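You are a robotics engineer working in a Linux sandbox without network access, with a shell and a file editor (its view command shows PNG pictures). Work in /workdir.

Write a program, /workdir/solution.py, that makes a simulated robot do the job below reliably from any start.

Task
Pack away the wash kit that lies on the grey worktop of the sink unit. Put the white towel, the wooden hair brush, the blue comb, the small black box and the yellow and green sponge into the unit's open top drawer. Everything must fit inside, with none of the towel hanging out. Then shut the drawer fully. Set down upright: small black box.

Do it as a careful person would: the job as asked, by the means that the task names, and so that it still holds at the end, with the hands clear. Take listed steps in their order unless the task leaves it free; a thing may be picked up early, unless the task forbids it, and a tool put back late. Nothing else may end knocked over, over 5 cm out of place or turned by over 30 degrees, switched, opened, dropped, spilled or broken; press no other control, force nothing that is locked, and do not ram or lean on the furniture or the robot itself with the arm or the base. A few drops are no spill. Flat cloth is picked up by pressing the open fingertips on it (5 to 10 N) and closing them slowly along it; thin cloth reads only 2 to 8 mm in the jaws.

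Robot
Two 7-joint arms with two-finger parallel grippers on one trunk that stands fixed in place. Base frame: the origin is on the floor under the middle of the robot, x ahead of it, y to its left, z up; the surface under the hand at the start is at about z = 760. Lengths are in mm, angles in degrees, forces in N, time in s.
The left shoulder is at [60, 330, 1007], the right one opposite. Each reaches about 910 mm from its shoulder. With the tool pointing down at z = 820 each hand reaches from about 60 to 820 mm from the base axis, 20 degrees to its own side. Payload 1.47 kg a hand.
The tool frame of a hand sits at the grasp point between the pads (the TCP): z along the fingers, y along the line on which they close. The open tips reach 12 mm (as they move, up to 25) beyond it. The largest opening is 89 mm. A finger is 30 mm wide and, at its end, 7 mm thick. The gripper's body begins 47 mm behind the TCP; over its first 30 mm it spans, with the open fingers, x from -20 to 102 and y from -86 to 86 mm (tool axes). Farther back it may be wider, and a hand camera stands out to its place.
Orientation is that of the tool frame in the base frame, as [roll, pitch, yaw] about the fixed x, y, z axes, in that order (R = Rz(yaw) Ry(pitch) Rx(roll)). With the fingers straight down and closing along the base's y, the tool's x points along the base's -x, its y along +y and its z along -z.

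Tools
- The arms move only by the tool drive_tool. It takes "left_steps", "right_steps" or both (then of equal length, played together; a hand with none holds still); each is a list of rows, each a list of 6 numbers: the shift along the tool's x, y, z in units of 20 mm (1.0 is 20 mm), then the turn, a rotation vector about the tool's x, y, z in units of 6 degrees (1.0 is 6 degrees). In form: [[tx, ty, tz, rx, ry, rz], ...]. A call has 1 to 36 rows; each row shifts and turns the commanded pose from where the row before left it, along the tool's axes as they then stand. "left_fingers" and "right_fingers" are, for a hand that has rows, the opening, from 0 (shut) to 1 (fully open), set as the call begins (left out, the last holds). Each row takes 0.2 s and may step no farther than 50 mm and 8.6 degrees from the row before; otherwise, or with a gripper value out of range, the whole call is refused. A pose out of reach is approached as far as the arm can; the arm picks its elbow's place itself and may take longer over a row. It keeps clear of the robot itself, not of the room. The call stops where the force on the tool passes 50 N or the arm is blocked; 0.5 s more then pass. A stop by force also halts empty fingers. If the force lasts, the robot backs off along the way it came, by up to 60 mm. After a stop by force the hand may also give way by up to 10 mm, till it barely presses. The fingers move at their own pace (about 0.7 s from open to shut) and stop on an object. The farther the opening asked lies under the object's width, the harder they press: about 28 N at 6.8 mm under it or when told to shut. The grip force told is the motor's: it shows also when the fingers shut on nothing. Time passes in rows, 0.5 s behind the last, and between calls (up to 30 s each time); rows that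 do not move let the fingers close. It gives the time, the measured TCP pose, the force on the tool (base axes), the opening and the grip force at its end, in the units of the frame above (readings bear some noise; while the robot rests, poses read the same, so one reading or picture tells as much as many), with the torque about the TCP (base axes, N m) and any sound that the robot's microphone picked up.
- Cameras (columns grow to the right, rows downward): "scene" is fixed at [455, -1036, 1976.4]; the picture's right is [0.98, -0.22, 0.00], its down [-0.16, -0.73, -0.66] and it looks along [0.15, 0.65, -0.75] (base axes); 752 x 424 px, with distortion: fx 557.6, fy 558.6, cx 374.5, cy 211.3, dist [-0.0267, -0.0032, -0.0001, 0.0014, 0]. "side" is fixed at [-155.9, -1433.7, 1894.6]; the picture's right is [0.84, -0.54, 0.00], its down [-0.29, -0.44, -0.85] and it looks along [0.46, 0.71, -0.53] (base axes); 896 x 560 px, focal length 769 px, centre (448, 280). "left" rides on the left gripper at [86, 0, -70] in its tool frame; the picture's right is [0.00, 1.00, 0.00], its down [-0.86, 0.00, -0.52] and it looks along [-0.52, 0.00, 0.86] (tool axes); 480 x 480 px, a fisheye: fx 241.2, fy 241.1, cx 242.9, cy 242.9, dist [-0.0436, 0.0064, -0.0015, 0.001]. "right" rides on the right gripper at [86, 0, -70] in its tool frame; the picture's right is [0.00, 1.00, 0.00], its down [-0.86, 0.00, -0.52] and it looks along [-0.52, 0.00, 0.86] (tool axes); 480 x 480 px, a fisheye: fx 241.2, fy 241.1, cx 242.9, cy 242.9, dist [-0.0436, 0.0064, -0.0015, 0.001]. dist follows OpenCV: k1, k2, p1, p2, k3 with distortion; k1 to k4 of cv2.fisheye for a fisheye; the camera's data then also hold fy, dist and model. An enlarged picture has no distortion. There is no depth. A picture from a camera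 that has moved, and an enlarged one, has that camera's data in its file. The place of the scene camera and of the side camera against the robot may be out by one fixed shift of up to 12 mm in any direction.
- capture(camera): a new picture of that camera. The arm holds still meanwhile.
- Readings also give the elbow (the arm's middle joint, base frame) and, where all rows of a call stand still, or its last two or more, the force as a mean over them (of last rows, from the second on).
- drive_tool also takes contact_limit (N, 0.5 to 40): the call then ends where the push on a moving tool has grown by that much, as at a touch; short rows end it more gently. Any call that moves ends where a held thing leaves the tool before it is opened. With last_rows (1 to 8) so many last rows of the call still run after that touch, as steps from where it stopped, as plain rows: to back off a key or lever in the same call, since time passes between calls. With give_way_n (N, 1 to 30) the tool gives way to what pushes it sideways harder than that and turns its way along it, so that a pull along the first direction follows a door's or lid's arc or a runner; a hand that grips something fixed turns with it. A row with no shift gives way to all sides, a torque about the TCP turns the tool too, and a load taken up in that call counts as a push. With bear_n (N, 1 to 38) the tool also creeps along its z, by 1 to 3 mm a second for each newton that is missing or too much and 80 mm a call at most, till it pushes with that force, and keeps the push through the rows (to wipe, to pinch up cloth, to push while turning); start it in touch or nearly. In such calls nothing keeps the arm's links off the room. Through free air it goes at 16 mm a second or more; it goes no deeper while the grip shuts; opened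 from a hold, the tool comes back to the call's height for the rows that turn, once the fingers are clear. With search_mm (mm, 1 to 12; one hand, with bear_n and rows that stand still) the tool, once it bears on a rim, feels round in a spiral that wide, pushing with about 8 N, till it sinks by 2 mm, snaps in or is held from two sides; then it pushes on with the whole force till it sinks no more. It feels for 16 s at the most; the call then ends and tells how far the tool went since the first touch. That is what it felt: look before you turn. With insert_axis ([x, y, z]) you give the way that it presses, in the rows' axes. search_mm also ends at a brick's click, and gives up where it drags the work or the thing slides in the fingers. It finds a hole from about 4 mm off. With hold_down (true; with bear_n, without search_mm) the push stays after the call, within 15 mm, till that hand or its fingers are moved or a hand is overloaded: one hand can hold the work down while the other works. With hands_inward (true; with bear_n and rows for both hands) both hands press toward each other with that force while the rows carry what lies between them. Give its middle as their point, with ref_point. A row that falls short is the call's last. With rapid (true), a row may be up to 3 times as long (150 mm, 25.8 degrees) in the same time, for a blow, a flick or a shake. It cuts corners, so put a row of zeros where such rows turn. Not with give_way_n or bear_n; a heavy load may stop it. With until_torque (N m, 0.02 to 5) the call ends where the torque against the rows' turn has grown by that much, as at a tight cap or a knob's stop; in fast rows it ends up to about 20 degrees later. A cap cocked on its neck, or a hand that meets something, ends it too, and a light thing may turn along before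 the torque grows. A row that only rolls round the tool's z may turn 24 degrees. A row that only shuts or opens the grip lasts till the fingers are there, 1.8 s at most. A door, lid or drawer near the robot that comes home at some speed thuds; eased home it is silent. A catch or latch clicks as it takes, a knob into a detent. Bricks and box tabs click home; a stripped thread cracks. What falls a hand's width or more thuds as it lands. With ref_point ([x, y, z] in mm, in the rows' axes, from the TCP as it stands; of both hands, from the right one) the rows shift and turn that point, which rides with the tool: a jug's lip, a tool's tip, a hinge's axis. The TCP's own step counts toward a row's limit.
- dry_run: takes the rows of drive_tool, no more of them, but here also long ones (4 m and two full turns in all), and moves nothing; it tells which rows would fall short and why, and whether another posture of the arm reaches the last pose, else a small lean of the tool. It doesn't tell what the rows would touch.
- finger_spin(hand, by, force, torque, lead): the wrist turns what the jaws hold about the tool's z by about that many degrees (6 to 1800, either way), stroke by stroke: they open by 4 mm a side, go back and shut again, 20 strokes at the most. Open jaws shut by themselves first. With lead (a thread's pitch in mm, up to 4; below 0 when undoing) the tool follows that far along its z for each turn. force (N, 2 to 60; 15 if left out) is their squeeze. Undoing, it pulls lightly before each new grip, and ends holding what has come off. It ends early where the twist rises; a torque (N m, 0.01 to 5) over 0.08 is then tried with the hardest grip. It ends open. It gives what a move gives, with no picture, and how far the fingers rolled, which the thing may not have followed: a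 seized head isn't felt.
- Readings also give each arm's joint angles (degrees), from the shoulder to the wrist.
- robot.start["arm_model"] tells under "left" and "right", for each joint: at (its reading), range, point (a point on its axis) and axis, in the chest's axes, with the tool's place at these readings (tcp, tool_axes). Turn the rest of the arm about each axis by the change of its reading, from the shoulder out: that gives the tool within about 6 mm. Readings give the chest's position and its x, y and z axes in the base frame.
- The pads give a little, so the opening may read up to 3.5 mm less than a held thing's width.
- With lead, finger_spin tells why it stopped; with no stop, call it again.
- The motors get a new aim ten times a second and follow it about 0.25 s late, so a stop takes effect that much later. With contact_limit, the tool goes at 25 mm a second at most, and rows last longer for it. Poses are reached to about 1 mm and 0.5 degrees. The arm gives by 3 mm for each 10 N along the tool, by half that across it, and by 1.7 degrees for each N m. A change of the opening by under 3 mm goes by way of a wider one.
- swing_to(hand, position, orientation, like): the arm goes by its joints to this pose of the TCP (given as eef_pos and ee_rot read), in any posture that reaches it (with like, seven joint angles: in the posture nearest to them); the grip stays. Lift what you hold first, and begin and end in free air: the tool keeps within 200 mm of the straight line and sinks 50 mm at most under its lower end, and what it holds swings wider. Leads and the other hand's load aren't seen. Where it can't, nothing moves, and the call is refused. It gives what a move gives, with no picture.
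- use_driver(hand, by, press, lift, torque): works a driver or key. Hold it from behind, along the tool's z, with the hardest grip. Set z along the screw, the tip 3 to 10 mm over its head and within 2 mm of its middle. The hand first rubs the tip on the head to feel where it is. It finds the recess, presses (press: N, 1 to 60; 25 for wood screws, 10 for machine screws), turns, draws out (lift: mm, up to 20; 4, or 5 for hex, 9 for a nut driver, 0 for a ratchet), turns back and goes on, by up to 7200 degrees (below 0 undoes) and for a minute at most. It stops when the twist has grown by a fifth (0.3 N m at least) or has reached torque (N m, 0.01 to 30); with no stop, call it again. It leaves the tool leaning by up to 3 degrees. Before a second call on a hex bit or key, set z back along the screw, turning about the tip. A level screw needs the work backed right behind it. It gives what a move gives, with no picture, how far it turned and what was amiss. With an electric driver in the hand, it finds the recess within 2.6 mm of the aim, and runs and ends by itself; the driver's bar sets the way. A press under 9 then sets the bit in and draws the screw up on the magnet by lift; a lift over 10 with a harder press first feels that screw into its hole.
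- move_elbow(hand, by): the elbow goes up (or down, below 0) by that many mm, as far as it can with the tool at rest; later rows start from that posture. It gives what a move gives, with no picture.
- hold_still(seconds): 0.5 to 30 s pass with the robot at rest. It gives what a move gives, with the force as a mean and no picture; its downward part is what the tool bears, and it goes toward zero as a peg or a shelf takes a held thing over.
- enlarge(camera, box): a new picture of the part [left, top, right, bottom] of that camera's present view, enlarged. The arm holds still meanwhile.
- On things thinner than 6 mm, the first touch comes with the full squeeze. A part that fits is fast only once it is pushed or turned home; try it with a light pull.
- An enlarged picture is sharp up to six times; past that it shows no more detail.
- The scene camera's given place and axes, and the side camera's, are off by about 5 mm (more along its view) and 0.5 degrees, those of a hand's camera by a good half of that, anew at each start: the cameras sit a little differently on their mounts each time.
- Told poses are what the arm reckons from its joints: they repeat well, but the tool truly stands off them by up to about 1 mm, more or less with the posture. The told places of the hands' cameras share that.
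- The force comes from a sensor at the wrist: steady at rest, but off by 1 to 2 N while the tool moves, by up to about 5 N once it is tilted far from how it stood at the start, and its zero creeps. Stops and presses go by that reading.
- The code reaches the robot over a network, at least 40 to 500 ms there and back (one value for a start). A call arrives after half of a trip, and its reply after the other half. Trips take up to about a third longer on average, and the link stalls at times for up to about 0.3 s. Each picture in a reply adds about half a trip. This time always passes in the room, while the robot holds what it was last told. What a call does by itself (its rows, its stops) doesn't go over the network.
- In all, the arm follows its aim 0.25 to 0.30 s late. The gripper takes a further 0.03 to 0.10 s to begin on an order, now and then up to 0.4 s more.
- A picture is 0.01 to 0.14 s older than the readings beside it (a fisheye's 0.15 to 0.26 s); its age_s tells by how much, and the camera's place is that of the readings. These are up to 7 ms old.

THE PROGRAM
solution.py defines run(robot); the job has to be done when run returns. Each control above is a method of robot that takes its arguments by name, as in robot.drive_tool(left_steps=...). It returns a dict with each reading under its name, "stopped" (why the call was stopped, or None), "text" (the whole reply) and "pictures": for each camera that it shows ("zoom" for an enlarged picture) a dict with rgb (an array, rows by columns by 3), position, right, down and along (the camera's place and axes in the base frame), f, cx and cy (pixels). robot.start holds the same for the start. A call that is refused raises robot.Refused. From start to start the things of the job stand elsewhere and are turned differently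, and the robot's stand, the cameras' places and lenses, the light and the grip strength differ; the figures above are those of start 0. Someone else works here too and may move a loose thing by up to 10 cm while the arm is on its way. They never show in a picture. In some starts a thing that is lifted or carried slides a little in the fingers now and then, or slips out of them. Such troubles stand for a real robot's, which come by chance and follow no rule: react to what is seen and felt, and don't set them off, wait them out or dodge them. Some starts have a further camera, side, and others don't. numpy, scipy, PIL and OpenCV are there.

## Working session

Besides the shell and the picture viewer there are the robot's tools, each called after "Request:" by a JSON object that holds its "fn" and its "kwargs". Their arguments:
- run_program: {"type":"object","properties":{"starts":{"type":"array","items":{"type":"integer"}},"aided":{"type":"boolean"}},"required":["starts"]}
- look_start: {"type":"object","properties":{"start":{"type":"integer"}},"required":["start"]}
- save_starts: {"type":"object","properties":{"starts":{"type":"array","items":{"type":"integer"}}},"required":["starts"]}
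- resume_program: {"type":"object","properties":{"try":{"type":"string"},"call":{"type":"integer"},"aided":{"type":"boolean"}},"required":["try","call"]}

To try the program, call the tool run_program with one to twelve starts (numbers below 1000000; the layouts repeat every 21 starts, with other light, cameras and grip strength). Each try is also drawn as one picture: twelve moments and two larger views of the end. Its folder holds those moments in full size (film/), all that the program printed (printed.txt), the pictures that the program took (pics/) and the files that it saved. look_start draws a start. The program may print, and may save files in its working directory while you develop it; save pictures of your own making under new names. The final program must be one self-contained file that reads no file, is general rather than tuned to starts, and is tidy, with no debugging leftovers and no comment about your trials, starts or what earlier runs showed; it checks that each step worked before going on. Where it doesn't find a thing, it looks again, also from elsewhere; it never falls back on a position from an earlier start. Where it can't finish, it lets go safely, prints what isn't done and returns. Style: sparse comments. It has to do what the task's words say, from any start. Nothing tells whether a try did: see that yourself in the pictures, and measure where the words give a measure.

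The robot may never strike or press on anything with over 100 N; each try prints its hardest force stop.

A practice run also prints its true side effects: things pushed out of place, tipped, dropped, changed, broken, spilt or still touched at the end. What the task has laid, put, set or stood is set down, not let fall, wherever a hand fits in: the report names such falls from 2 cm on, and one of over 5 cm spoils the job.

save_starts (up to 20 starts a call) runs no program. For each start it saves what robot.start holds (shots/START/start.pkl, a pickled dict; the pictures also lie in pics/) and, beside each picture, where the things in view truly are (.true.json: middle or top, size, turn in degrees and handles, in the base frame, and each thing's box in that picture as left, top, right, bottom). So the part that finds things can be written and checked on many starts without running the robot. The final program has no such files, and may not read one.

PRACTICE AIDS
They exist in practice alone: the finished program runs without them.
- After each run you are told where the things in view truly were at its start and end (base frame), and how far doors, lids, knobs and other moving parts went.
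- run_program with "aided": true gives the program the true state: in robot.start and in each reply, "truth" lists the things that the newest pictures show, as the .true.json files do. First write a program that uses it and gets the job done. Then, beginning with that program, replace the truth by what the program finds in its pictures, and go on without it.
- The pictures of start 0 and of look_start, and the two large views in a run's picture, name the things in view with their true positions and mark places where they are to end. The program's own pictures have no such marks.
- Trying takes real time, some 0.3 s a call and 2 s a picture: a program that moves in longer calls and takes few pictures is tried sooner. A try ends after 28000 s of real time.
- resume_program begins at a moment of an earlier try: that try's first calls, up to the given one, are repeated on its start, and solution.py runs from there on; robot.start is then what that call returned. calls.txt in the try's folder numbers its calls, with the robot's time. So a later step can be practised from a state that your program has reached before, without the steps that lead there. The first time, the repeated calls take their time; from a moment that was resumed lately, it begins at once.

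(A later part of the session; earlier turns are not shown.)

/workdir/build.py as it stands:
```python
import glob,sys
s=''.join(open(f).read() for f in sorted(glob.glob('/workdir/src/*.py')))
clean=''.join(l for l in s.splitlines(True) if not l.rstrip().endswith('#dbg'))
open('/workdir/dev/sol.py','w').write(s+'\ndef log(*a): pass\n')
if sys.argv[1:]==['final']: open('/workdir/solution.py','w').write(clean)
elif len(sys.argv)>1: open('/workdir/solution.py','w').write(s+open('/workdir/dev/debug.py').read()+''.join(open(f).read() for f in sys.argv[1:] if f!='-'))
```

```bash
cd /workdir && cat src/70_job.py
```

```text
NAMES = {"towel": "the towel", "brush": "the hair brush", "comb": "the comb", "box": "the black box", "sponge": "the sponge"}
DRAWER_ZOOM = [110, 110, 370, 370]


class Job:
    def __init__(self, robot):
        self.arms = Arms(robot)
        self.plan = Planner(self.arms)
        self.hand, self.load = None, None
        self.packed, self.fallen, self.touched, self.shut = set(), set(), False, False
        self.towel, self.empty_drawer = np.zeros((0, 2)), None

    def use(self, hand):
        if self.hand not in (None, hand):
            self.park(self.hand)
        self.hand = hand
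        self.arms.tidy_posture(hand)

    def reach(self, hand, pose, width=OPEN, then=()):
        """Bring the empty hand to the pose, provided that the arm can go on from there through `then`."""
        self.use(hand)
        there = np.abs(self.arms.aim[hand] - pose).max() < 0.5 and abs(self.arms.width(hand) - width) < 3
        route = [pose] if there else self.plan.route(hand, pose, max(width, self.arms.width(hand)))
        log("reach", hand, pose, route and len(route), self.arms.reading[hand + "_joint angles"])  #dbg
        if not route or len(then) and not self.arms.feasible(hand, [*route, *then]):
            log("not feasible", hand, pose, bool(route))  #dbg
            return False
        if not there:
            self.arms.go(hand, route, width=width)
        return True

    def park(self, hand):
        route = self.plan.route(hand, self.plan.park(hand), OPEN)
        log("park", hand, route and len(route))  #dbg
        if not route:
            raise Trouble(f"no way to draw back the {hand} arm")
        self.arms.go(hand, route)

    def look_from(self, target, distance, turn=0.0, zoom=None):
        for hand in self.plan.hands:
            for pose in itertools.islice(self.plan.viewpoints(hand, np.array(target, float), distance, turn), 4):
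                if self.reach(hand, pose):
                    return self.arms.picture(hand, zoom)
        raise Trouble("no place to look from")

    def scene(self, view):
        return Colours(view.placed(self.arms.unit), self.arms.unit)

    def note(self, scene):
        """Update what is known of the things from this picture; gives those that it shows."""
        things, seen = self.plan.things, {}
        for name in SIZES:
            thing, old = scene.find(name, things), things.get(name)
            shift = np.linalg.norm(thing.place - old.place) if thing and old else 0
            if thing and thing.error < (4.8 if shift < 160 else 3):
                seen[name] = thing
                if not old or thing.error < old.error + 0.5 or shift > 6 * thing.error:
                    things[name] = thing
        log_seen(self, seen)  #dbg
        return seen

    def find_unit(self):
        robot = self.arms.robot
        views = [View(picture, name if name in SHOULDER else None) for name, picture in robot.start["pictures"].items()]
        for _ in range(3):
            fits = [fit_unit([view for view in views if view.hand], guess) for guess in unit_guesses(views)]
            unit, agree, share = max(fits, key=lambda fit: fit[1])
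            log("unit", [unit.x, unit.y, unit.yaw, unit.pull], agree, share * 100)  #dbg
            if share > 0.55 and agree > 80:
                self.arms.set_unit(unit)
                return views
            for hand, way in (("left", -1), ("right", 1)):
                self.arms.drive(hand, [[0, 0, 0, 0, 0, way]] * 8 + [[0] * 6] * 2)
                views.append(self.arms.picture(hand))
        raise Trouble("the sink unit was not found")

    def survey(self):
        views = self.find_unit()
        self.park(self.plan.hands[1])
        views.append(self.look_from(self.drawer_middle(), 390))
        self.empty_drawer = self.arms.picture(self.hand, DRAWER_ZOOM)
        views += [self.look_from((220, 200, TOP), 380, 25), self.look_from((280, -60, TOP), 380, -25)]
        unit, agree, share = fit_unit([view for view in views if view.hand], self.arms.unit, (8, 5, 4))
        log("unit", [unit.x, unit.y, unit.yaw, unit.pull], agree, share * 100, unit.mounts[self.hand] * 10)  #dbg
        self.arms.set_unit(unit)
        scenes = [self.scene(view) for view in views]
        self.plan.jug = find_jug(scenes)
        log("jug", self.plan.jug)  #dbg
        for scene in scenes[-3:]:
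            self.note(scene)
        self.towel = towel_on_worktop(scenes[-1])
        for name in SIZES:
            if name not in self.plan.things:
                self.search(name)

    def drawer_middle(self):
        return (INNER_FRONT - self.arms.unit.pull) / 2, 0, FLOOR + 20

    def search(self, name):
        """Look for a thing from one place after another."""
        spots = [((180, 120, TOP), 360, 0), (self.drawer_middle(), 330, 0), ((300, 220, TOP), 280, -25), ((280, -60, TOP), 300, 25),
                 ((90, 250, TOP), 260, 25), ((90, -60, TOP), 260, -25), (self.drawer_middle(), 300, 45)]
        for spot in spots:
            if name in self.note(self.scene(self.look_from(*spot))):
                return self.plan.things[name]
        return None

    def close_look(self, hand, thing):
        """The thing as the hand's camera sees it from where it is, or None."""
        self.plan.things[thing.name] = thing
        view = self.arms.picture(hand)
        seen = self.note(self.scene(view)).get(thing.name)
        if thing.name == "box":
            middle = (seen or thing).world(np.array([0, 0, 20]))
            col, row = view.placed(self.arms.unit).project(middle).clip(80, np.array(view.size) - 81).astype(int).tolist()
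            zoom = self.note(self.scene(self.arms.picture(hand, [col - 80, row - 80, col + 80, row + 80]))).get("box")
            seen = next((fit for fit in (zoom, seen) if fit and fit.error < 3.5), None)
        self.plan.things[thing.name] = seen
        if not seen:
            del self.plan.things[thing.name]
        return seen

    def lower(self, hand, pose, beyond, limit):
        """Go straight down to the pose and a little beyond, until something is touched; gives the height over the pose."""
        stopped = None
        if self.arms.aim[hand][2] > pose[2] + 14:
            stopped = self.arms.move(hand, [raised(pose, 12)], step=5, contact_limit=limit)
        if not stopped:
            stopped = self.arms.move(hand, [raised(pose, -beyond)], step=2.5, contact_limit=limit)
        log("lower", self.arms.aim[hand][2] - pose[2], self.arms.force(hand), self.arms.width(hand), (stopped or "")[:70])  #dbg
        return self.arms.aim[hand][2] - pose[2], bool(stopped)

    def back_off(self, hand, move):
        self.arms.fingers(hand, move.opening)
        self.arms.go(hand, [move.hover])

    def approach(self, move):
        """Bring the open fingers down round the thing; false if they meet something on the way."""
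        hand, near = move.hand, move.grasp + (move.hover - move.grasp) * 0.14
        self.touched = True
        self.arms.go(hand, [move.hover], width=move.opening)
        if self.arms.move(hand, [near], step=5, contact_limit=4):
            log("approach stopped", self.arms.aim[hand] - move.grasp, self.arms.force(hand))  #dbg
            return False
        return True

    def pinch(self, move):
        hand = move.hand
        if not self.approach(move) and self.arms.aim[hand][2] > move.grasp[2] + 70:
            return False
        self.arms.picture(hand)  #dbg
        self.lower(hand, np.r_[self.arms.aim[hand][:2], move.grasp[2:]], 10, 3)
        self.arms.fingers(hand, move.opening, 3, bear_n=7)
        for width in (49, 36, 22, 9, 0):
            self.arms.fingers(hand, width, 2, bear_n=7)
        self.arms.fingers(hand, 0, 2)
        log("pinched", self.arms.measured(hand), self.arms.width(hand) * 10, self.arms.force(hand))  #dbg
        return 1.2 < self.arms.width(hand) < 24

    def carry_towel(self, move):
        hand = move.hand
        self.arms.aim[hand] = self.arms.measured(hand)
        stopped = self.arms.move(hand, move.path[:3], step=22)
        if not stopped and self.arms.width(hand) > 1.2:
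            self.arms.fingers(hand, None, 4)
            stopped = self.arms.move(hand, move.path[3:], step=18)
        log("towel carried", self.arms.measured(hand), self.arms.width(hand) * 10, self.arms.force(hand), stopped)  #dbg
        self.arms.fingers(hand, 44)
        if self.arms.aim[hand][2] < TOP:
            self.arms.go(hand, [move.path[3], raised(move.path[3], 70)], step=25)

    def move_towel(self, points, base):
        hand = self.plan.hands[0]
        for move in itertools.islice(self.plan.pinches(hand, points, base), 8):
            if self.reach(hand, move.hover, move.opening, [move.grasp, *move.path]):
                break
        else:
            raise Trouble("the towel is out of reach")
        log("pinch", move.grasp, move.path[1])  #dbg
        if base == TOP:
            seen = towel_on_worktop(self.scene(self.arms.picture(hand)), strict=0)
            pads = in_space(move.grasp, np.array([[-8, y * move.opening / 2, 20] for y in (-1, 1)]))[0, :, :2]
            if not len(seen) or min(cv2.pointPolygonTest(cv2.convexHull(np.float32(seen)), tuple(pad), True) for pad in pads) < -6:
                log("towel not under the hand", len(seen) * 9 / 1000)  #dbg
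                return
        if self.pinch(move):
            self.carry_towel(move)
        else:
            self.back_off(hand, move)

    def look_into_drawer(self):
        """The drawer from above, and whether anything lies over its rim."""
        scene = self.scene(self.look_from(self.drawer_middle(), 390, zoom=DRAWER_ZOOM))
        self.plan.heap, over = towel_in_drawer(scene, self.scene(self.empty_drawer))
        log("heap", len(self.plan.heap) * 9 / 1000, len(self.plan.heap) and [self.plan.heap.min(0), self.plan.heap.max(0)], over)  #dbg
        return scene, over

    def tuck_towel(self):
        """Push the towel to the drawer's rear, stroke by stroke, to leave bare floor for the rest."""
        hand, count = self.hand, np.inf
        for _ in range(3):
            ahead = self.plan.heap[self.plan.heap[:, 0] < -90]
            if not 30 < len(ahead) < 0.7 * count:
                return
            count = len(ahead)
            way = self.plan.tuck(hand, (ahead[:, 0].min() - 15, np.average(ahead[:, 1], weights=-80 - ahead[:, 0])), 56)
            if not way or not self.reach(hand, way[0], 56, [*way[1][::2], way[2]]):
                return
            _, steps, back = way
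            self.arms.go(hand, [raised(steps[0], 70)])
            if self.lower(hand, steps[0], 0, 4)[0] < 10:
                stopped = self.arms.move(hand, steps[[2, 4, 6]], step=10)
                log("tucked", self.arms.measured(hand), self.arms.force(hand), stopped)  #dbg
                self.arms.go(hand, [back])
            self.arms.go(hand, [raised(self.arms.aim[hand], 120)])
            self.look_into_drawer()

    def pack_towel(self):
        for attempt in range(7):
            if len(self.towel):
                self.move_towel(self.towel, TOP)
            middle = self.towel.mean(0) if len(self.towel) else (200, 100 * (-1) ** attempt)
            self.towel = towel_on_worktop(self.scene(self.look_from((*np.multiply(middle, 0.8), TOP), 400)))
            log("towel left", len(self.towel) * 9 / 1000)  #dbg
            if len(self.towel):
                continue
            over_rim = self.look_into_drawer()[1]
            if len(self.plan.heap) and over_rim:
                self.move_towel(self.plan.heap, FLOOR)
            elif len(self.plan.heap):
                self.tuck_towel()
                return True
        return False

    def grip(self, move, thing, check):
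        """Close on the thing; false if it isn't there or isn't held as planned."""
        hand, arms = move.hand, self.arms
        if not self.approach(move):
            return False
        if thing.name == "comb" and not move.depth:
            height, touched = self.lower(hand, raised(move.grasp, -3), 6 + (thing.base - FLOOR) * thing.in_drawer, 3)
            if not touched or height > (20 if thing.in_drawer else 4):
                return False
            arms.go(hand, [raised(arms.aim[hand], tip_drop(move.width, move.grasp[4]) - tip_drop(move.opening, move.grasp[4]))])
        elif arms.move(hand, [move.grasp], step=4, contact_limit=4):
            return False
        if check and not self.scene(arms.picture(hand)).confirms(thing):
            log("not confirmed")  #dbg
            return False
        arms.fingers(hand, move.width - 22 if thing.name == "sponge" else 0)
        log("grip", thing.name, arms.measured(hand) - move.grasp, arms.width(hand), arms.reading[hand + "_gripper_force"], arms.force(hand))  #dbg
        return self.holds(move, thing)

    def holds(self, move, thing):
        width, force = self.arms.width(move.hand), self.arms.reading[move.hand + "_gripper_force"]
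        return force > 2 and (thing.name == "sponge" or -7 < width - move.width < 14)

    def set_down(self, move, thing):
        """Carry the thing to its goal and let go once it rests there; false if it was lost or found no rest."""
        hand, arms, goal = move.hand, self.arms, move.path[-1]
        self.load = move
        stopped = arms.move(hand, move.path[:1], step=12) or arms.move(hand, move.path[1:-1], step=25)
        log("carried", arms.measured(hand), arms.width(hand), arms.reading[hand + "_gripper_force"], arms.force(hand), stopped)  #dbg
        log_held(self, move, thing)  #dbg
        height = np.inf
        for limit in (5, 12):
            if self.holds(move, thing) and height > 12:
                if np.abs(arms.aim[hand] - goal)[:2].max() > 15:
                    raise Trouble(f"{NAMES[thing.name]} did not get to its place")
                height = self.lower(hand, goal, 8, limit)[0]
        rested = self.holds(move, thing) and height < 20
        self.release()
        return rested

    def release(self):
        hand, arms, width = self.load.hand, self.arms, min(self.load.width + RELEASE, OPEN)
        self.load = None
        arms.fingers(hand, width)
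        arms.go(hand, [self.plan.withdrawn(hand, arms.aim[hand], width)], step=20)

    def let_go(self):
        """After trouble: put down whatever is held, back where it was taken, and lift the hand."""
        arms, move = self.arms, self.load
        try:
            if move:
                way = [move.grasp, *move.path]
                passed = np.argmin([np.linalg.norm(pose[:3] - arms.aim[move.hand][:3]) for pose in way])
                arms.move(move.hand, way[max(passed, 1):0:-1], step=20)
                self.lower(move.hand, move.grasp, 8, 5)
                self.release()
            elif self.hand and arms.aim[self.hand][2] < TOP + 60:
                arms.go(self.hand, [self.plan.withdrawn(self.hand, arms.aim[self.hand], arms.width(self.hand))], step=20)
        except (Trouble, arms.robot.Refused) as trouble:
            print("Could not draw back:", trouble)

    def get_ready(self, thing, may_shift, skip=0):
        """Hover over the thing for the best move that the arm can carry through."""
        moves = self.plan.moves(thing, may_shift)
        passed = list(itertools.islice(moves, skip))
        for move in itertools.chain(itertools.islice(moves, 8), passed):
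            if self.reach(move.hand, move.hover, move.opening, [move.grasp, *move.path]):
                return move
        log("no move", thing.name)  #dbg
        return None

    def pack(self, name):
        """Bring the thing into the drawer; one that has slipped is picked up again and set down, where the hand fits in."""
        things, shifts, doubted, failed = self.plan.things, 0, False, []
        for _ in range(10):
            thing = things.get(name) or self.search(name)
            move = thing and self.get_ready(thing, shifts < 2)
            if not move:
                if not thing or doubted:
                    break
                doubted = True
                del things[name]
                continue
            seen = self.close_look(move.hand, thing)
            if seen and seen.stowed and name not in self.fallen:
                return True
            if not seen or np.linalg.norm(seen.place - thing.place) > 30:
                continue
            repeats = sum(np.linalg.norm(place - seen.place) < 8 for place in failed)
            move = self.get_ready(seen, shifts < 2, 2 * max(repeats - 1, 0))
            if not move:
                break
            log("move", name, move.grasp, move.opening, move.path[0][2] - move.grasp[2], move.path[-1], len(move.path))  #dbg
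            if not self.grip(move, seen, check=not repeats):
                failed.append(seen.place)
                self.back_off(move.hand, move)
                continue
            self.fallen.add(name)
            if self.set_down(move, seen):
                self.fallen.discard(name)
                shifts += not move.goal.in_drawer
            seen = self.close_look(move.hand, move.goal)
            if seen and seen.stowed and name not in self.fallen:
                return True
        return name in things and things[name].stowed

    def push_drawer(self):
        """One stroke on the drawer's front; true once it has met its stop."""
        arms, unit = self.arms, self.arms.unit
        options = ((hand, pose, stroke) for hand in self.plan.hands for pose, stroke in self.plan.pushes(hand)[:12])
        for hand, pose, stroke in options:
            before, end = pose - [30, 0, 0, 0, 0, 0], pose + [stroke, 0, 0, 0, 0, 0]
            if self.reach(hand, before, 0, [end]):
                break
        else:
            raise Trouble("no way to push the drawer")
        log("push", hand, pose, stroke, arms.reading[hand + "_joint angles"])  #dbg
        home = pose[0] + unit.pull
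        stopped = arms.move(hand, [np.r_[min(end[0], home - 15), end[1:]]], step=5, contact_limit=28)
        log("pushed", arms.measured(hand), arms.force(hand), stopped)  #dbg
        if not stopped and end[0] > home:
            stopped = arms.move(hand, [end + [6, 0, 0, 0, 0, 0]], step=2, contact_limit=14)
        unit.pull = float(np.clip(home - arms.measured(hand)[0], 0, unit.pull))
        log("pushed", unit.pull * 10, arms.force(hand), arms.reading["text"][-300:])  #dbg
        arms.go(hand, [np.r_[max(before[0], arms.aim[hand][0] - 110), before[1:]]], step=20)
        return bool(stopped) and unit.pull < 6

    def inspect(self):
        """Take off the list whatever no longer lies in the drawer as it should."""
        scene, over_rim = self.look_into_drawer()
        seen, self.touched = self.note(scene), False
        if over_rim:
            self.packed.discard("towel")
        for name in [name for name in SIZES if name in self.packed]:
            thing = seen.get(name) or self.search(name)
            if thing and not thing.stowed:
                self.packed.discard(name)

    def attempt(self, step, *arguments):
        try:
            return step(*arguments)
        except (Trouble, self.arms.robot.Refused) as trouble:
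            print("Trouble:", trouble)
            self.let_go()
            return False

    def work(self):
        self.survey()
        for _ in range(3):
            for name in NAMES:
                if name not in self.packed and (self.attempt(self.pack_towel) if name == "towel" else self.attempt(self.pack, name)):
                    self.packed.add(name)
            if self.touched:
                self.inspect()
            if len(self.packed) == len(NAMES):
                self.plan.things.clear()
                self.shut = any(self.attempt(self.push_drawer) for _ in range(4))
                return


def run(robot):
    job = Job(robot)
    log_start(job)  #dbg
    job.attempt(job.work)
    missing = [f"{words} is not packed" for name, words in NAMES.items() if name not in job.packed]
    missing += [] if job.shut else ["the drawer is not shut"]
    print("Not done: " + "; ".join(missing) if missing else "The wash kit is packed and the drawer is shut.")
```

```bash
cd /workdir && python3 build.py final && python3 -m py_compile solution.py && (python3 -m pyflakes solution.py 2>/dev/null || true) && grep -nE '\blog\(|log_|dbg|shot|truth|open\(' solution.py | grep -v 'np.log' ; wc solution.py; python3 - <<'E'
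import ast,re
s=open('/workdir/solution.py').read()
t=ast.parse(s)
names=set()
for n in ast.walk(t):
    if isinstance(n,(ast.FunctionDef,ast.ClassDef)): names.add(n.name)
for n in t.body:
    if isinstance(n,ast.Assign):
        for x in ast.walk(n.targets[0]):
            if isinstance(x,ast.Name): names.add(x.id)
    if isinstance(n,(ast.Import,ast.ImportFrom)):
        for a in n.names: names.add(a.asname or a.name)
for n in sorted(names):
    if len(re.findall(r'\b'+n+r'\b',s))<2: print('unused',n)
print(max(len(l) for l in s.splitlines()))
E
```

```text
 1682 10775 89932 solution.py
unused run
143
```

Request:
{"fn": "run_program", "kwargs": {"starts": [105,106,107,108,109,110,111,112,113,114,115,116]}}

```text
start 105: the program ran to its end; ended at 431 s after 225 calls; force stops 0; side effects: none; picture: runs/024_start105/film.png
truly, at the start (base frame, mm): white neck towel middle [874.0, -496.0, 913.0], its own corners [[707.0, -394.0, 920.0], [699.0, -569.0, 913.0], [1032.0, -584.0, 920.0], [1039.0, -410.0, 913.0]], 100% lying open; top wash unit drawer inside top [541.0, -380.0, 760.0], turned -90.0 degrees; wooden hair brush middle [802.0, -318.0, 928.0], turned -159.0 degrees; comb middle [786.0, -240.0, 912.0], turned -180.0 degrees; sponge middle [892.0, -163.0, 926.0]; small black box middle [871.0, -57.0, 930.0], turned -128.0 degrees; top wash unit drawer middle [477.0, -380.0, 780.0], slid to 350.0 (shut 0.0, open 475.0)
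truly, at the end (base frame, mm): white neck towel middle [921.0, -377.0, 777.0], its own corners [[846.0, -350.0, 781.0], [870.0, -465.0, 762.0], [918.0, -443.0, 765.0], [881.0, -314.0, 762.0]], 34% lying open; wooden hair brush middle [734.0, -430.0, 778.0], turned -88.0 degrees; comb middle [815.0, -433.0, 761.0], turned 90.0 degrees; sponge middle [813.0, -285.0, 776.0]; small black box middle [737.0, -279.0, 779.0], turned -90.0 degrees; top wash unit drawer middle [827.0, -380.0, 780.0], slid to -0.0 (shut 0.0, open 475.0); second wash unit drawer middle [827.0, -380.0, 636.0], slid to 0.0 (shut 0.0, open 475.0)
truly, parts that move: top wash unit drawer slides from 0 (shut) to 475 (open) mm: 350 at the start, -0 to 350 on the way, -0 at the end; second wash unit drawer slides from 0 (shut) to 475 (open) mm: 0 at the start, 0 to 0 on the way, 0 at the end; third wash unit drawer slides from 0 (shut) to 475 (open) mm: 0 at the start, 0 to 0 on the way, 0 at the end; tap lever turns from 0 (shut) to 40 (open) degrees: -0 at the start, -0 to -0 on the way, -0 at the end; tap spout turns from 0 (shut) to 60 (open) degrees: 0 at the start, 0 to 0 on the way, 0 at the end
The wash kit is packed and the drawer is shut.

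start 106: the program ran to its end; ended at 439 s after 211 calls; force stops 0; side effects: none; picture: runs/024_start106/film.png
truly, at the start (base frame, mm): white neck towel middle [898.0, 196.0, 913.0], its own corners [[708.0, 151.0, 920.0], [826.0, 22.0, 913.0], [1072.0, 246.0, 920.0], [954.0, 374.0, 913.0]], 100% lying open; top wash unit drawer inside top [581.0, 43.0, 760.0], turned -45.0 degrees; wooden hair brush middle [808.0, 407.0, 928.0], turned 64.0 degrees; comb middle [555.0, 353.0, 912.0], turned -111.0 degrees; sponge middle [601.0, 177.0, 926.0]; small black box middle [715.0, 483.0, 930.0], turned 0.0 degrees; top wash unit drawer middle [535.0, -2.0, 780.0], slid to 350.0 (shut 0.0, open 475.0)
truly, at the end (base frame, mm): white neck towel middle [880.0, 345.0, 778.0], its own corners [[780.0, 297.0, 768.0], [886.0, 293.0, 768.0], [904.0, 408.0, 762.0], [866.0, 316.0, 762.0]], 33% lying open; wooden hair brush middle [748.0, 141.0, 778.0], turned -16.0 degrees; comb middle [811.0, 203.0, 761.0], turned 133.0 degrees; sponge middle [706.0, 308.0, 776.0]; small black box middle [670.0, 232.0, 779.0], turned -45.0 degrees; top wash unit drawer middle [783.0, 245.0, 780.0], slid to -0.0 (shut 0.0, open 475.0); second wash unit drawer middle [783.0, 245.0, 636.0], slid to 0.0 (shut 0.0, open 475.0)
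truly, parts that move: top wash unit drawer slides from 0 (shut) to 475 (open) mm: 350 at the start, -0 to 350 on the way, -0 at the end; tap lever turns from 0 (shut) to 40 (open) degrees: -0 at the start, -0 to -0 on the way, -0 at the end; tap spout turns from 0 (shut) to 60 (open) degrees: 0 at the start, 0 to 0 on the way, 0 at the end; second wash unit drawer slides from 0 (shut) to 475 (open) mm: 0 at the start, 0 to 0 on the way, 0 at the end; third wash unit drawer slides from 0 (shut) to 475 (open) mm: 0 at the start, 0 to 0 on the way, 0 at the end; right wash unit sink cupboard door turns from 0 (shut) to 94 (open) degrees: 0 at the start, 0 to 0 on the way, 0 at the end
The wash kit is packed and the drawer is shut.

start 107: the program ran to its end; ended at 329 s after 185 calls; force stops 0; side effects: none; picture: runs/024_start107/film.png
truly, at the start (base frame, mm): white neck towel middle [898.0, 196.0, 913.0], its own corners [[708.0, 151.0, 920.0], [826.0, 22.0, 913.0], [1072.0, 246.0, 920.0], [954.0, 374.0, 913.0]], 100% lying open; top wash unit drawer inside top [581.0, 43.0, 760.0], turned -45.0 degrees; wooden hair brush middle [784.0, 312.0, 928.0], turned -126.0 degrees; comb middle [588.0, 200.0, 912.0], turned 97.0 degrees; sponge middle [703.0, 416.0, 926.0]; small black box middle [539.0, 441.0, 930.0], turned 162.0 degrees; top wash unit drawer middle [535.0, -2.0, 780.0], slid to 350.0 (shut 0.0, open 475.0)
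truly, at the end (base frame, mm): white neck towel middle [881.0, 344.0, 781.0], its own corners [[767.0, 331.0, 775.0], [886.0, 257.0, 764.0], [929.0, 369.0, 762.0], [871.0, 322.0, 762.0]], 30% lying open; wooden hair brush middle [747.0, 138.0, 778.0], turned 106.0 degrees; comb middle [807.0, 235.0, 761.0], turned 135.0 degrees; sponge middle [704.0, 289.0, 778.0]; small black box middle [647.0, 252.0, 779.0], turned 135.0 degrees; top wash unit drawer middle [783.0, 245.0, 780.0], slid to 0.0 (shut 0.0, open 475.0); second wash unit drawer middle [783.0, 245.0, 636.0], slid to 0.0 (shut 0.0, open 475.0)
truly, parts that move: top wash unit drawer slides from 0 (shut) to 475 (open) mm: 350 at the start, -0 to 352.8 on the way, 0 at the end; second wash unit drawer slides from 0 (shut) to 475 (open) mm: 0 at the start, 0 to 0 on the way, 0 at the end; third wash unit drawer slides from 0 (shut) to 475 (open) mm: 0 at the start, 0 to 0 on the way, 0 at the end; tap lever turns from 0 (shut) to 40 (open) degrees: -0 at the start, -0 to -0 on the way, -0 at the end; tap spout turns from 0 (shut) to 60 (open) degrees: 0 at the start, 0 to 0 on the way, 0 at the end; right wash unit sink cupboard door turns from 0 (shut) to 94 (open) degrees: 0 at the start, 0 to 0 on the way, 0 at the end
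The wash kit is packed and the drawer is shut.

start 108: the program ran to its end; ended at 332 s after 181 calls; force stops 0; side effects: none; picture: runs/024_start108/film.png
truly, at the start (base frame, mm): white neck towel middle [597.0, 924.0, 913.0], its own corners [[494.0, 757.0, 920.0], [669.0, 749.0, 913.0], [684.0, 1081.0, 920.0], [511.0, 1089.0, 913.0]], 100% lying open; top wash unit drawer inside top [480.0, 591.0, 760.0], turned 0.0 degrees; wooden hair brush middle [421.0, 841.0, 928.0], turned 77.0 degrees; comb middle [295.0, 888.0, 912.0], turned 93.0 degrees; sponge middle [189.0, 807.0, 926.0]; small black box middle [209.0, 682.0, 930.0], turned 58.0 degrees; top wash unit drawer middle [480.0, 527.0, 780.0], slid to 350.0 (shut 0.0, open 475.0)
truly, at the end (base frame, mm): white neck towel middle [456.0, 986.0, 778.0], its own corners [[466.0, 945.0, 762.0], [506.0, 973.0, 762.0], [481.0, 1044.0, 764.0], [425.0, 937.0, 787.0]], 32% lying open; wooden hair brush middle [534.0, 786.0, 778.0], turned 1.0 degrees; comb middle [533.0, 865.0, 761.0], turned 0.0 degrees; sponge middle [384.0, 865.0, 776.0]; small black box middle [379.0, 788.0, 779.0], turned -1.0 degrees; top wash unit drawer middle [480.0, 877.0, 780.0], slid to 0.0 (shut 0.0, open 475.0); second wash unit drawer middle [480.0, 877.0, 636.0], slid to 0.0 (shut 0.0, open 475.0)
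truly, parts that move: top wash unit drawer slides from 0 (shut) to 475 (open) mm: 350 at the start, -0 to 350 on the way, 0 at the end; second wash unit drawer slides from 0 (shut) to 475 (open) mm: 0 at the start, 0 to 0 on the way, 0 at the end; third wash unit drawer slides from 0 (shut) to 475 (open) mm: 0 at the start, 0 to 0 on the way, 0 at the end
Not done: the drawer is not shut

start 109: the program ran to its end; ended at 370 s after 182 calls; force stops 0; side effects: none; picture: runs/024_start109/film.png
truly, at the start (base frame, mm): white neck towel middle [898.0, 196.0, 913.0], its own corners [[708.0, 151.0, 920.0], [826.0, 22.0, 913.0], [1072.0, 246.0, 920.0], [954.0, 374.0, 913.0]], 100% lying open; top wash unit drawer inside top [581.0, 43.0, 760.0], turned -45.0 degrees; wooden hair brush middle [807.0, 402.0, 928.0], turned -72.0 degrees; comb middle [615.0, 144.0, 912.0], turned -35.0 degrees; sponge middle [569.0, 366.0, 926.0]; small black box middle [644.0, 496.0, 930.0], turned -162.0 degrees; top wash unit drawer middle [535.0, -2.0, 780.0], slid to 350.0 (shut 0.0, open 475.0)
truly, at the end (base frame, mm): white neck towel middle [885.0, 332.0, 780.0], its own corners [[762.0, 330.0, 780.0], [895.0, 255.0, 767.0], [931.0, 359.0, 762.0], [840.0, 298.0, 762.0]], 31% lying open; wooden hair brush middle [756.0, 142.0, 778.0], turned -44.0 degrees; comb middle [813.0, 199.0, 761.0], turned -44.0 degrees; sponge middle [707.0, 303.0, 776.0]; small black box middle [650.0, 252.0, 779.0], turned -135.0 degrees; top wash unit drawer middle [782.0, 245.0, 780.0], slid to 0.0 (shut 0.0, open 475.0); second wash unit drawer middle [782.0, 245.0, 636.0], slid to 0.0 (shut 0.0, open 475.0)
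truly, parts that move: top wash unit drawer slides from 0 (shut) to 475 (open) mm: 350 at the start, -0 to 350 on the way, 0 at the end; second wash unit drawer slides from 0 (shut) to 475 (open) mm: 0 at the start, 0 to 0 on the way, 0 at the end; third wash unit drawer slides from 0 (shut) to 475 (open) mm: 0 at the start, 0 to 0 on the way, 0 at the end; tap lever turns from 0 (shut) to 40 (open) degrees: -0 at the start, -0 to -0 on the way, -0 at the end; tap spout turns from 0 (shut) to 60 (open) degrees: 0 at the start, 0 to 0 on the way, 0 at the end; right wash unit sink cupboard door turns from 0 (shut) to 94 (open) degrees: 0 at the start, 0 to 0 on the way, 0 at the end
The wash kit is packed and the drawer is shut.

start 110: the program ran to its end; ended at 318 s after 188 calls; force stops 4, the hardest at 58 N; side effects: none; picture: runs/024_start110/film.png
truly, at the start (base frame, mm): white neck towel middle [898.0, 196.0, 913.0], its own corners [[708.0, 151.0, 920.0], [826.0, 22.0, 913.0], [1072.0, 246.0, 920.0], [954.0, 374.0, 913.0]], 100% lying open; top wash unit drawer inside top [581.0, 43.0, 760.0], turned -45.0 degrees; wooden hair brush middle [727.0, 25.0, 928.0], turned 139.0 degrees; comb middle [732.0, 324.0, 912.0], turned 173.0 degrees; sponge middle [475.0, 380.0, 927.0]; small black box middle [638.0, 219.0, 930.0], turned -112.0 degrees; top wash unit drawer middle [535.0, -2.0, 780.0], slid to 350.0 (shut 0.0, open 475.0); measuring jug middle [716.0, 547.0, 982.0], turned -135.0 degrees
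truly, at the end (base frame, mm): white neck towel middle [605.0, 72.0, 780.0], its own corners [[489.0, 42.0, 776.0], [604.0, 11.0, 767.0], [635.0, 123.0, 762.0], [580.0, 27.0, 762.0]], 31% lying open; top wash unit drawer inside top [549.0, 11.0, 760.0], turned -45.0 degrees; wooden hair brush middle [467.0, -136.0, 778.0], turned 102.0 degrees; comb middle [524.0, -40.0, 761.0], turned 135.0 degrees; sponge middle [426.0, 29.0, 778.0]; small black box middle [369.0, -25.0, 779.0], turned -135.0 degrees; top wash unit drawer middle [503.0, -34.0, 780.0], slid to 395.0 (shut 0.0, open 475.0)
truly, parts that move: top wash unit drawer slides from 0 (shut) to 475 (open) mm: 350 at the start, 350 to 396.3 on the way, 395 at the end; second wash unit drawer slides from 0 (shut) to 475 (open) mm: 0 at the start, 0 to 0 on the way, 0 at the end; third wash unit drawer slides from 0 (shut) to 475 (open) mm: 0 at the start, 0 to 0 on the way, 0 at the end; tap lever turns from 0 (shut) to 40 (open) degrees: -0 at the start, -0 to -0 on the way, -0 at the end; tap spout turns from 0 (shut) to 60 (open) degrees: 0 at the start, 0 to 0 on the way, 0 at the end
Trouble: stopped in row 10 (left hand): the force on the tool passed its limit at 53 N (the readings are from after the stop); the commanded pose is now the measured one
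Trouble: stopped in row 5 (left hand): the force on the tool passed its limit at 50 N (the readings are from after the stop); the commanded pose is now the measured one
Trouble: stopped in row 5 (left hand): the force on the tool passed its limit at 58 N (the readings are from after the stop); the commanded pose is now the measured one
Trouble: stopped in row 5 (left hand): the force on the tool passed its limit at 52 N (the readings are from after the stop); the commanded pose is now the measured one
Not done: the drawer is not shut

start 111: the program ran to its end; ended at 367 s after 200 calls; force stops 0; side effects: none; picture: runs/024_start111/film.png
truly, at the start (base frame, mm): white neck towel middle [898.0, 196.0, 913.0], its own corners [[708.0, 151.0, 920.0], [826.0, 22.0, 913.0], [1072.0, 246.0, 920.0], [954.0, 374.0, 913.0]], 100% lying open; top wash unit drawer inside top [581.0, 43.0, 760.0], turned -45.0 degrees; wooden hair brush middle [708.0, 77.0, 928.0], turned -34.0 degrees; comb middle [594.0, 314.0, 912.0], turned -179.0 degrees; sponge middle [498.0, 406.0, 926.0]; small black box middle [807.0, 446.0, 930.0], turned 67.0 degrees; top wash unit drawer middle [535.0, -2.0, 780.0], slid to 350.0 (shut 0.0, open 475.0)
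truly, at the end (base frame, mm): white neck towel middle [882.0, 321.0, 781.0], its own corners [[762.0, 328.0, 762.0], [851.0, 245.0, 762.0], [936.0, 342.0, 763.0], [853.0, 282.0, 762.0]], 27% lying open; wooden hair brush middle [751.0, 137.0, 778.0], turned -13.0 degrees; comb middle [811.0, 199.0, 761.0], turned 135.0 degrees; sponge middle [706.0, 305.0, 776.0]; small black box middle [648.0, 251.0, 779.0], turned -45.0 degrees; top wash unit drawer middle [782.0, 245.0, 780.0], slid to 0.0 (shut 0.0, open 475.0); second wash unit drawer middle [782.0, 245.0, 636.0], slid to 0.0 (shut 0.0, open 475.0)
truly, parts that move: top wash unit drawer slides from 0 (shut) to 475 (open) mm: 350 at the start, -0 to 350 on the way, 0 at the end; second wash unit drawer slides from 0 (shut) to 475 (open) mm: 0 at the start, 0 to 0 on the way, 0 at the end; third wash unit drawer slides from 0 (shut) to 475 (open) mm: 0 at the start, 0 to 0 on the way, 0 at the end; tap lever turns from 0 (shut) to 40 (open) degrees: -0 at the start, -0 to -0 on the way, -0 at the end; right wash unit sink cupboard door turns from 0 (shut) to 94 (open) degrees: 0 at the start, 0 to 0 on the way, 0 at the end
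The wash kit is packed and the drawer is shut.

start 112: the program ran to its end; ended at 340 s after 175 calls; force stops 0; side effects: none; picture: runs/024_start112/film.png
truly, at the start (base frame, mm): white neck towel middle [898.0, 196.0, 913.0], its own corners [[708.0, 151.0, 920.0], [826.0, 22.0, 913.0], [1072.0, 246.0, 920.0], [954.0, 374.0, 913.0]], 100% lying open; top wash unit drawer inside top [581.0, 43.0, 760.0], turned -45.0 degrees; wooden hair brush middle [743.0, 312.0, 928.0], turned 29.0 degrees; comb middle [543.0, 231.0, 912.0], turned 19.0 degrees; sponge middle [444.0, 307.0, 926.0]; small black box middle [622.0, 419.0, 930.0], turned 123.0 degrees; top wash unit drawer middle [535.0, -2.0, 780.0], slid to 350.0 (shut 0.0, open 475.0)
truly, at the end (base frame, mm): white neck towel middle [899.0, 331.0, 781.0], its own corners [[776.0, 342.0, 768.0], [906.0, 283.0, 774.0], [943.0, 367.0, 762.0], [882.0, 318.0, 762.0]], 32% lying open; wooden hair brush middle [749.0, 137.0, 778.0], turned -75.0 degrees; comb middle [818.0, 208.0, 761.0], turned -44.0 degrees; sponge middle [707.0, 306.0, 776.0]; small black box middle [650.0, 253.0, 779.0], turned 45.0 degrees; top wash unit drawer middle [782.0, 245.0, 780.0], slid to 0.0 (shut 0.0, open 475.0); second wash unit drawer middle [782.0, 245.0, 636.0], slid to 0.0 (shut 0.0, open 475.0)
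truly, parts that move: top wash unit drawer slides from 0 (shut) to 475 (open) mm: 350 at the start, -0 to 350 on the way, 0 at the end; second wash unit drawer slides from 0 (shut) to 475 (open) mm: 0 at the start, 0 to 0 on the way, 0 at the end; third wash unit drawer slides from 0 (shut) to 475 (open) mm: 0 at the start, 0 to 0 on the way, 0 at the end; tap lever turns from 0 (shut) to 40 (open) degrees: -0 at the start, -0 to -0 on the way, -0 at the end; right wash unit sink cupboard door turns from 0 (shut) to 94 (open) degrees: 0 at the start, 0 to 0 on the way, 0 at the end
The wash kit is packed and the drawer is shut.

start 113: the program ran to its end; ended at 342 s after 188 calls; force stops 0; side effects: none; picture: runs/024_start113/film.png
truly, at the start (base frame, mm): white neck towel middle [898.0, 196.0, 913.0], its own corners [[708.0, 151.0, 920.0], [826.0, 22.0, 913.0], [1072.0, 246.0, 920.0], [954.0, 374.0, 913.0]], 100% lying open; top wash unit drawer inside top [581.0, 43.0, 760.0], turned -45.0 degrees; wooden hair brush middle [711.0, 291.0, 928.0], turned -165.0 degrees; comb middle [581.0, 381.0, 912.0], turned 179.0 degrees; sponge middle [598.0, 175.0, 926.0]; small black box middle [791.0, 428.0, 930.0], turned 13.0 degrees; top wash unit drawer middle [535.0, -2.0, 780.0], slid to 350.0 (shut 0.0, open 475.0)
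truly, at the end (base frame, mm): white neck towel middle [878.0, 335.0, 779.0], its own corners [[761.0, 314.0, 766.0], [882.0, 282.0, 766.0], [917.0, 379.0, 762.0], [833.0, 301.0, 762.0]], 34% lying open; wooden hair brush middle [752.0, 148.0, 778.0], turned 133.0 degrees; comb middle [818.0, 210.0, 761.0], turned 134.0 degrees; sponge middle [704.0, 308.0, 776.0]; small black box middle [670.0, 231.0, 779.0], turned -45.0 degrees; top wash unit drawer middle [782.0, 245.0, 780.0], slid to -0.0 (shut 0.0, open 475.0); second wash unit drawer middle [782.0, 245.0, 636.0], slid to 0.0 (shut 0.0, open 475.0)
truly, parts that move: top wash unit drawer slides from 0 (shut) to 475 (open) mm: 350 at the start, -0 to 350 on the way, -0 at the end; second wash unit drawer slides from 0 (shut) to 475 (open) mm: 0 at the start, 0 to 0 on the way, 0 at the end; third wash unit drawer slides from 0 (shut) to 475 (open) mm: 0 at the start, 0 to 0 on the way, 0 at the end; right wash unit sink cupboard door turns from 0 (shut) to 94 (open) degrees: 0 at the start, 0 to 0 on the way, 0 at the end
The wash kit is packed and the drawer is shut.

start 114: the program ran to its end; ended at 401 s after 200 calls; force stops 0; side effects: none; picture: runs/024_start114/film.png
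truly, at the start (base frame, mm): white neck towel middle [898.0, 196.0, 913.0], its own corners [[708.0, 151.0, 920.0], [826.0, 22.0, 913.0], [1072.0, 246.0, 920.0], [954.0, 374.0, 913.0]], 100% lying open; top wash unit drawer inside top [581.0, 43.0, 760.0], turned -45.0 degrees; wooden hair brush middle [671.0, 204.0, 928.0], turned -135.0 degrees; comb middle [577.0, 248.0, 912.0], turned 72.0 degrees; sponge middle [424.0, 318.0, 926.0]; small black box middle [498.0, 410.0, 930.0], turned 83.0 degrees; top wash unit drawer middle [535.0, -2.0, 780.0], slid to 350.0 (shut 0.0, open 475.0)
truly, at the end (base frame, mm): white neck towel middle [877.0, 319.0, 778.0], its own corners [[751.0, 350.0, 776.0], [849.0, 265.0, 771.0], [940.0, 328.0, 762.0], [819.0, 318.0, 762.0]], 35% lying open; wooden hair brush middle [753.0, 148.0, 778.0], turned 137.0 degrees; comb middle [812.0, 198.0, 761.0], turned -45.0 degrees; sponge middle [706.0, 305.0, 776.0]; small black box middle [634.0, 267.0, 779.0], turned 45.0 degrees; top wash unit drawer middle [782.0, 245.0, 780.0], slid to 0.0 (shut 0.0, open 475.0); second wash unit drawer middle [782.0, 245.0, 636.0], slid to 0.0 (shut 0.0, open 475.0)
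truly, parts that move: top wash unit drawer slides from 0 (shut) to 475 (open) mm: 350 at the start, -0 to 350 on the way, 0 at the end; tap lever turns from 0 (shut) to 40 (open) degrees: -0 at the start, -0 to -0 on the way, -0 at the end; second wash unit drawer slides from 0 (shut) to 475 (open) mm: 0 at the start, 0 to 0 on the way, 0 at the end; third wash unit drawer slides from 0 (shut) to 475 (open) mm: 0 at the start, 0 to 0 on the way, 0 at the end; right wash unit sink cupboard door turns from 0 (shut) to 94 (open) degrees: 0 at the start, 0 to 0 on the way, 0 at the end
The wash kit is packed and the drawer is shut.

start 115: the program ran to its end; ended at 330 s after 177 calls; force stops 0; side effects: none; picture: runs/024_start115/film.png
truly, at the start (base frame, mm): white neck towel middle [898.0, 196.0, 913.0], its own corners [[708.0, 151.0, 920.0], [826.0, 22.0, 913.0], [1072.0, 246.0, 920.0], [954.0, 374.0, 913.0]], 100% lying open; top wash unit drawer inside top [581.0, 43.0, 760.0], turned -45.0 degrees; wooden hair brush middle [634.0, 192.0, 928.0], turned 71.0 degrees; comb middle [520.0, 307.0, 912.0], turned 134.0 degrees; sponge middle [691.0, 394.0, 926.0]; small black box middle [576.0, 514.0, 930.0], turned 34.0 degrees; top wash unit drawer middle [535.0, -2.0, 780.0], slid to 350.0 (shut 0.0, open 475.0)
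truly, at the end (base frame, mm): white neck towel middle [889.0, 328.0, 779.0], its own corners [[767.0, 348.0, 762.0], [841.0, 236.0, 762.0], [944.0, 337.0, 762.0], [843.0, 313.0, 762.0]], 31% lying open; wooden hair brush middle [754.0, 146.0, 778.0], turned -46.0 degrees; comb middle [809.0, 200.0, 761.0], turned 135.0 degrees; sponge middle [705.0, 304.0, 776.0]; small black box middle [647.0, 253.0, 779.0], turned -46.0 degrees; top wash unit drawer middle [782.0, 245.0, 780.0], slid to 0.0 (shut 0.0, open 475.0); second wash unit drawer middle [782.0, 245.0, 636.0], slid to 0.0 (shut 0.0, open 475.0)
truly, parts that move: top wash unit drawer slides from 0 (shut) to 475 (open) mm: 350 at the start, -0 to 350 on the way, 0 at the end; second wash unit drawer slides from 0 (shut) to 475 (open) mm: 0 at the start, 0 to 0 on the way, 0 at the end; third wash unit drawer slides from 0 (shut) to 475 (open) mm: 0 at the start, 0 to 0 on the way, 0 at the end; tap lever turns from 0 (shut) to 40 (open) degrees: -0 at the start, -0 to -0 on the way, -0 at the end; tap spout turns from 0 (shut) to 60 (open) degrees: 0 at the start, 0 to 0 on the way, 0 at the end; right wash unit sink cupboard door turns from 0 (shut) to 94 (open) degrees: 0 at the start, 0 to 0 on the way, 0 at the end
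The wash kit is packed and the drawer is shut.

start 116: the program ran to its end; ended at 338 s after 182 calls; force stops 0; side effects: none; picture: runs/024_start116/film.png
truly, at the start (base frame, mm): white neck towel middle [898.0, 196.0, 913.0], its own corners [[708.0, 151.0, 920.0], [826.0, 22.0, 913.0], [1072.0, 246.0, 920.0], [954.0, 374.0, 913.0]], 100% lying open; top wash unit drawer inside top [581.0, 43.0, 760.0], turned -45.0 degrees; wooden hair brush middle [670.0, 203.0, 928.0], turned -115.0 degrees; comb middle [592.0, 284.0, 912.0], turned -150.0 degrees; sponge middle [460.0, 310.0, 926.0]; small black box middle [633.0, 456.0, 930.0], turned 89.0 degrees; top wash unit drawer middle [535.0, -2.0, 780.0], slid to 350.0 (shut 0.0, open 475.0)
truly, at the end (base frame, mm): white neck towel middle [871.0, 336.0, 781.0], its own corners [[826.0, 221.0, 762.0], [879.0, 290.0, 762.0], [885.0, 386.0, 762.0], [871.0, 298.0, 762.0]], 26% lying open; wooden hair brush middle [753.0, 152.0, 778.0], turned 136.0 degrees; comb middle [817.0, 210.0, 764.0], turned 134.0 degrees; sponge middle [708.0, 305.0, 776.0]; small black box middle [648.0, 252.0, 779.0], turned 135.0 degrees; top wash unit drawer middle [783.0, 245.0, 780.0], slid to 0.0 (shut 0.0, open 475.0); second wash unit drawer middle [783.0, 245.0, 636.0], slid to 0.0 (shut 0.0, open 475.0)
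truly, parts that move: top wash unit drawer slides from 0 (shut) to 475 (open) mm: 350 at the start, -0 to 350 on the way, 0 at the end; second wash unit drawer slides from 0 (shut) to 475 (open) mm: 0 at the start, 0 to 0 on the way, 0 at the end; third wash unit drawer slides from 0 (shut) to 475 (open) mm: 0 at the start, 0 to 0 on the way, 0 at the end; tap lever turns from 0 (shut) to 40 (open) degrees: -0 at the start, -0 to -0 on the way, -0 at the end; tap spout turns from 0 (shut) to 60 (open) degrees: 0 at the start, 0 to 0 on the way, 0 at the end; right wash unit sink cupboard door turns from 0 (shut) to 94 (open) degrees: 0 at the start, 0 to 0 on the way, 0 at the end
The wash kit is packed and the drawer is shut.
```

```bash
cd /workdir && ls runs/024_start110 runs/024_start110/pics | head -80 && tail -40 runs/024_start110/calls.txt | cut -c1-260
```

```text
runs/024_start110:
calls.txt
film
film.png
pics
printed.txt
solution.py

runs/024_start110/pics:
000_left.json
000_left.png
000_right.json
000_right.png
000_scene.json
000_scene.png
000_side.json
000_side.png
009_left.json
009_left.png
010_zoom.json
010_zoom.png
013_left.json
013_left.png
017_left.json
017_left.png
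022_left.json
022_left.png
046_left.json
046_left.png
049_zoom.json
049_zoom.png
065_zoom.json
065_zoom.png
069_left.json
069_left.png
079_left.json
079_left.png
089_left.json
089_left.png
094_left.json
094_left.png
102_left.json
102_left.png
112_left.json
112_left.png
117_left.json
117_left.png
123_left.json
123_left.png
132_left.json
132_left.png
136_left.json
136_left.png
137_zoom.json
137_zoom.png
145_left.json
145_left.png
155_left.json
155_left.png
156_zoom.json
156_zoom.png
160_left.json
160_left.png
168_left.json
168_left.png
177_left.json
177_left.png
181_zoom.json
181_zoom.png
184_left.json
184_left.png
187_left.json
187_left.png
190_left.json
190_left.png
195_left.json
195_left.png
198_left.json
198_left.png
201_left.json
149 268.9 s drive_tool
150 269.0 s enlarge
151 270.6 s dry_run
152 273.0 s drive_tool
153 273.0 s capture
154 273.9 s dry_run
155 276.5 s drive_tool
156 276.6 s capture
157 278.0 s dry_run
158 281.2 s drive_tool
159 281.3 s capture
160 282.1 s dry_run
161 284.3 s drive_tool
162 285.4 s drive_tool
163 285.5 s capture
164 286.3 s dry_run
165 288.9 s drive_tool
166 289.0 s capture
167 289.2 s dry_run
168 292.0 s drive_tool
169 292.2 s capture
170 293.9 s dry_run
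171 296.1 s drive_tool
172 296.2 s capture
173 298.9 s dry_run
174 298.9 s dry_run
175 301.5 s drive_tool
176 303.6 s drive_tool
177 304.6 s dry_run
178 304.6 s dry_run
179 306.4 s drive_tool
180 308.4 s drive_tool
181 309.4 s dry_run
182 309.4 s dry_run
183 311.1 s drive_tool
184 313.1 s drive_tool
185 314.1 s dry_run
186 314.1 s dry_run
187 316.0 s drive_tool
188 318.1 s drive_tool
```

```bash
cd /workdir && tail -40 runs/024_start108/calls.txt | cut -c1-260; cat runs/024_start108/printed.txt; cat dev/debug.py
```

```text
142 248.0 s drive_tool
143 253.1 s drive_tool
144 258.3 s drive_tool
145 260.4 s drive_tool
146 261.6 s drive_tool
147 263.6 s drive_tool
148 263.8 s capture
149 265.9 s dry_run
150 267.9 s drive_tool
151 268.1 s enlarge
152 270.2 s dry_run
153 270.4 s dry_run
154 272.4 s drive_tool
155 272.5 s capture
156 274.3 s enlarge
157 276.7 s dry_run
158 276.8 s dry_run
159 280.7 s drive_tool
160 288.5 s drive_tool
161 293.3 s drive_tool
162 295.4 s drive_tool
163 296.7 s dry_run
164 296.9 s dry_run
165 299.1 s drive_tool
166 304.6 s drive_tool
167 308.4 s drive_tool
168 310.4 s drive_tool
169 311.5 s drive_tool
170 313.1 s dry_run
171 313.2 s dry_run
172 314.5 s drive_tool
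173 316.1 s drive_tool
174 319.9 s drive_tool
175 321.4 s drive_tool
176 322.4 s drive_tool
177 323.9 s dry_run
178 325.6 s drive_tool
179 329.4 s drive_tool
180 330.8 s drive_tool
181 331.9 s drive_tool
Not done: the drawer is not shut


import pickle as _pickle
_JOB = None
def _fmt(x):
    if isinstance(x, (float, np.floating)): return "%.0f" % x if abs(x) >= 10 else "%.1f" % x
    if isinstance(x, (list, tuple, np.ndarray)): return "(" + " ".join(_fmt(y) for y in x) + ")"
    return str(x)
def log(*a):
    print("%5.1f" % _JOB.arms.reading.get("clock", 0), *map(_fmt, a), file=open("log.txt", "a"))
_PICS = []
def log_start(job):
    global _JOB
    _JOB = job
    take = job.arms.picture
    def picture(camera, box=None):
        view = take(camera, box)
        u = job.arms.unit
        _PICS.append(dict(camera=camera, width=job.arms.width(camera) if camera in SHOULDER else None, clock=job.arms.reading.get("clock"),
                          unit=u and (u.x, u.y, u.yaw, u.pull, u.mounts), truth=getattr(job.arms, "shot", {}).get("truth")))
        _pickle.dump(_PICS, open("pics.pkl", "wb"))
        return view
    job.arms.picture = picture
_NAMES = {'brush': 'wooden hair brush', 'comb': 'comb', 'box': 'small black box', 'sponge': 'sponge'}
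def log_seen(job, seen):
    T = {t["name"]: t for t in getattr(job.arms, "shot", {}).get("truth") or []}
    out = []
    for n, f in seen.items():
        s = "%s%s%s e%.1f" % (n, _fmt([*f.place, f.yaw]), "" if f.upright else "!", f.error)
        t = T.get(_NAMES[n])
        if t:
            c = job.arms.unit.point(t["centre"])
            if n == "sponge":
                k = np.array(t["corners"])[:, :2]; y = bearing(max((k[1] - k[0], k[2] - k[1]), key=np.linalg.norm))
            else: y = t["yaw"] + (90 if n == "box" else 0)
            y -= job.arms.unit.yaw
            d = f.place - c[:2] - (45.5 * heading(y) if n == "brush" else 0)
            s += " d(%.0f %.0f %.0f)" % (*d, wrap(f.yaw - y, {"brush": 360, "box": 90}.get(n, 180)))
        out.append(s)
    log("seen#%d" % len(_PICS), " | ".join(out))
def log_held(job, move, thing):
    if "truth" not in job.arms.robot.start or not job.holds(move, thing): return
    job.arms.picture(move.hand)
    t = [t for t in job.arms.shot["truth"] if t["name"] == _NAMES[thing.name]]
    if not t: return log("held ?", thing.name)
    p = job.arms.measured(move.hand); t = t[0]
    was = (thing.world(np.array([-45.5 * (thing.name == "brush"), 0, thing.size[2] / 2])) - move.grasp[:3]) @ tool_axes(move.grasp)
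    log("held", thing.name, (job.arms.unit.point(t["centre"]) - p[:3]) @ tool_axes(p) - was, "tilt", t.get("tilt"))
```

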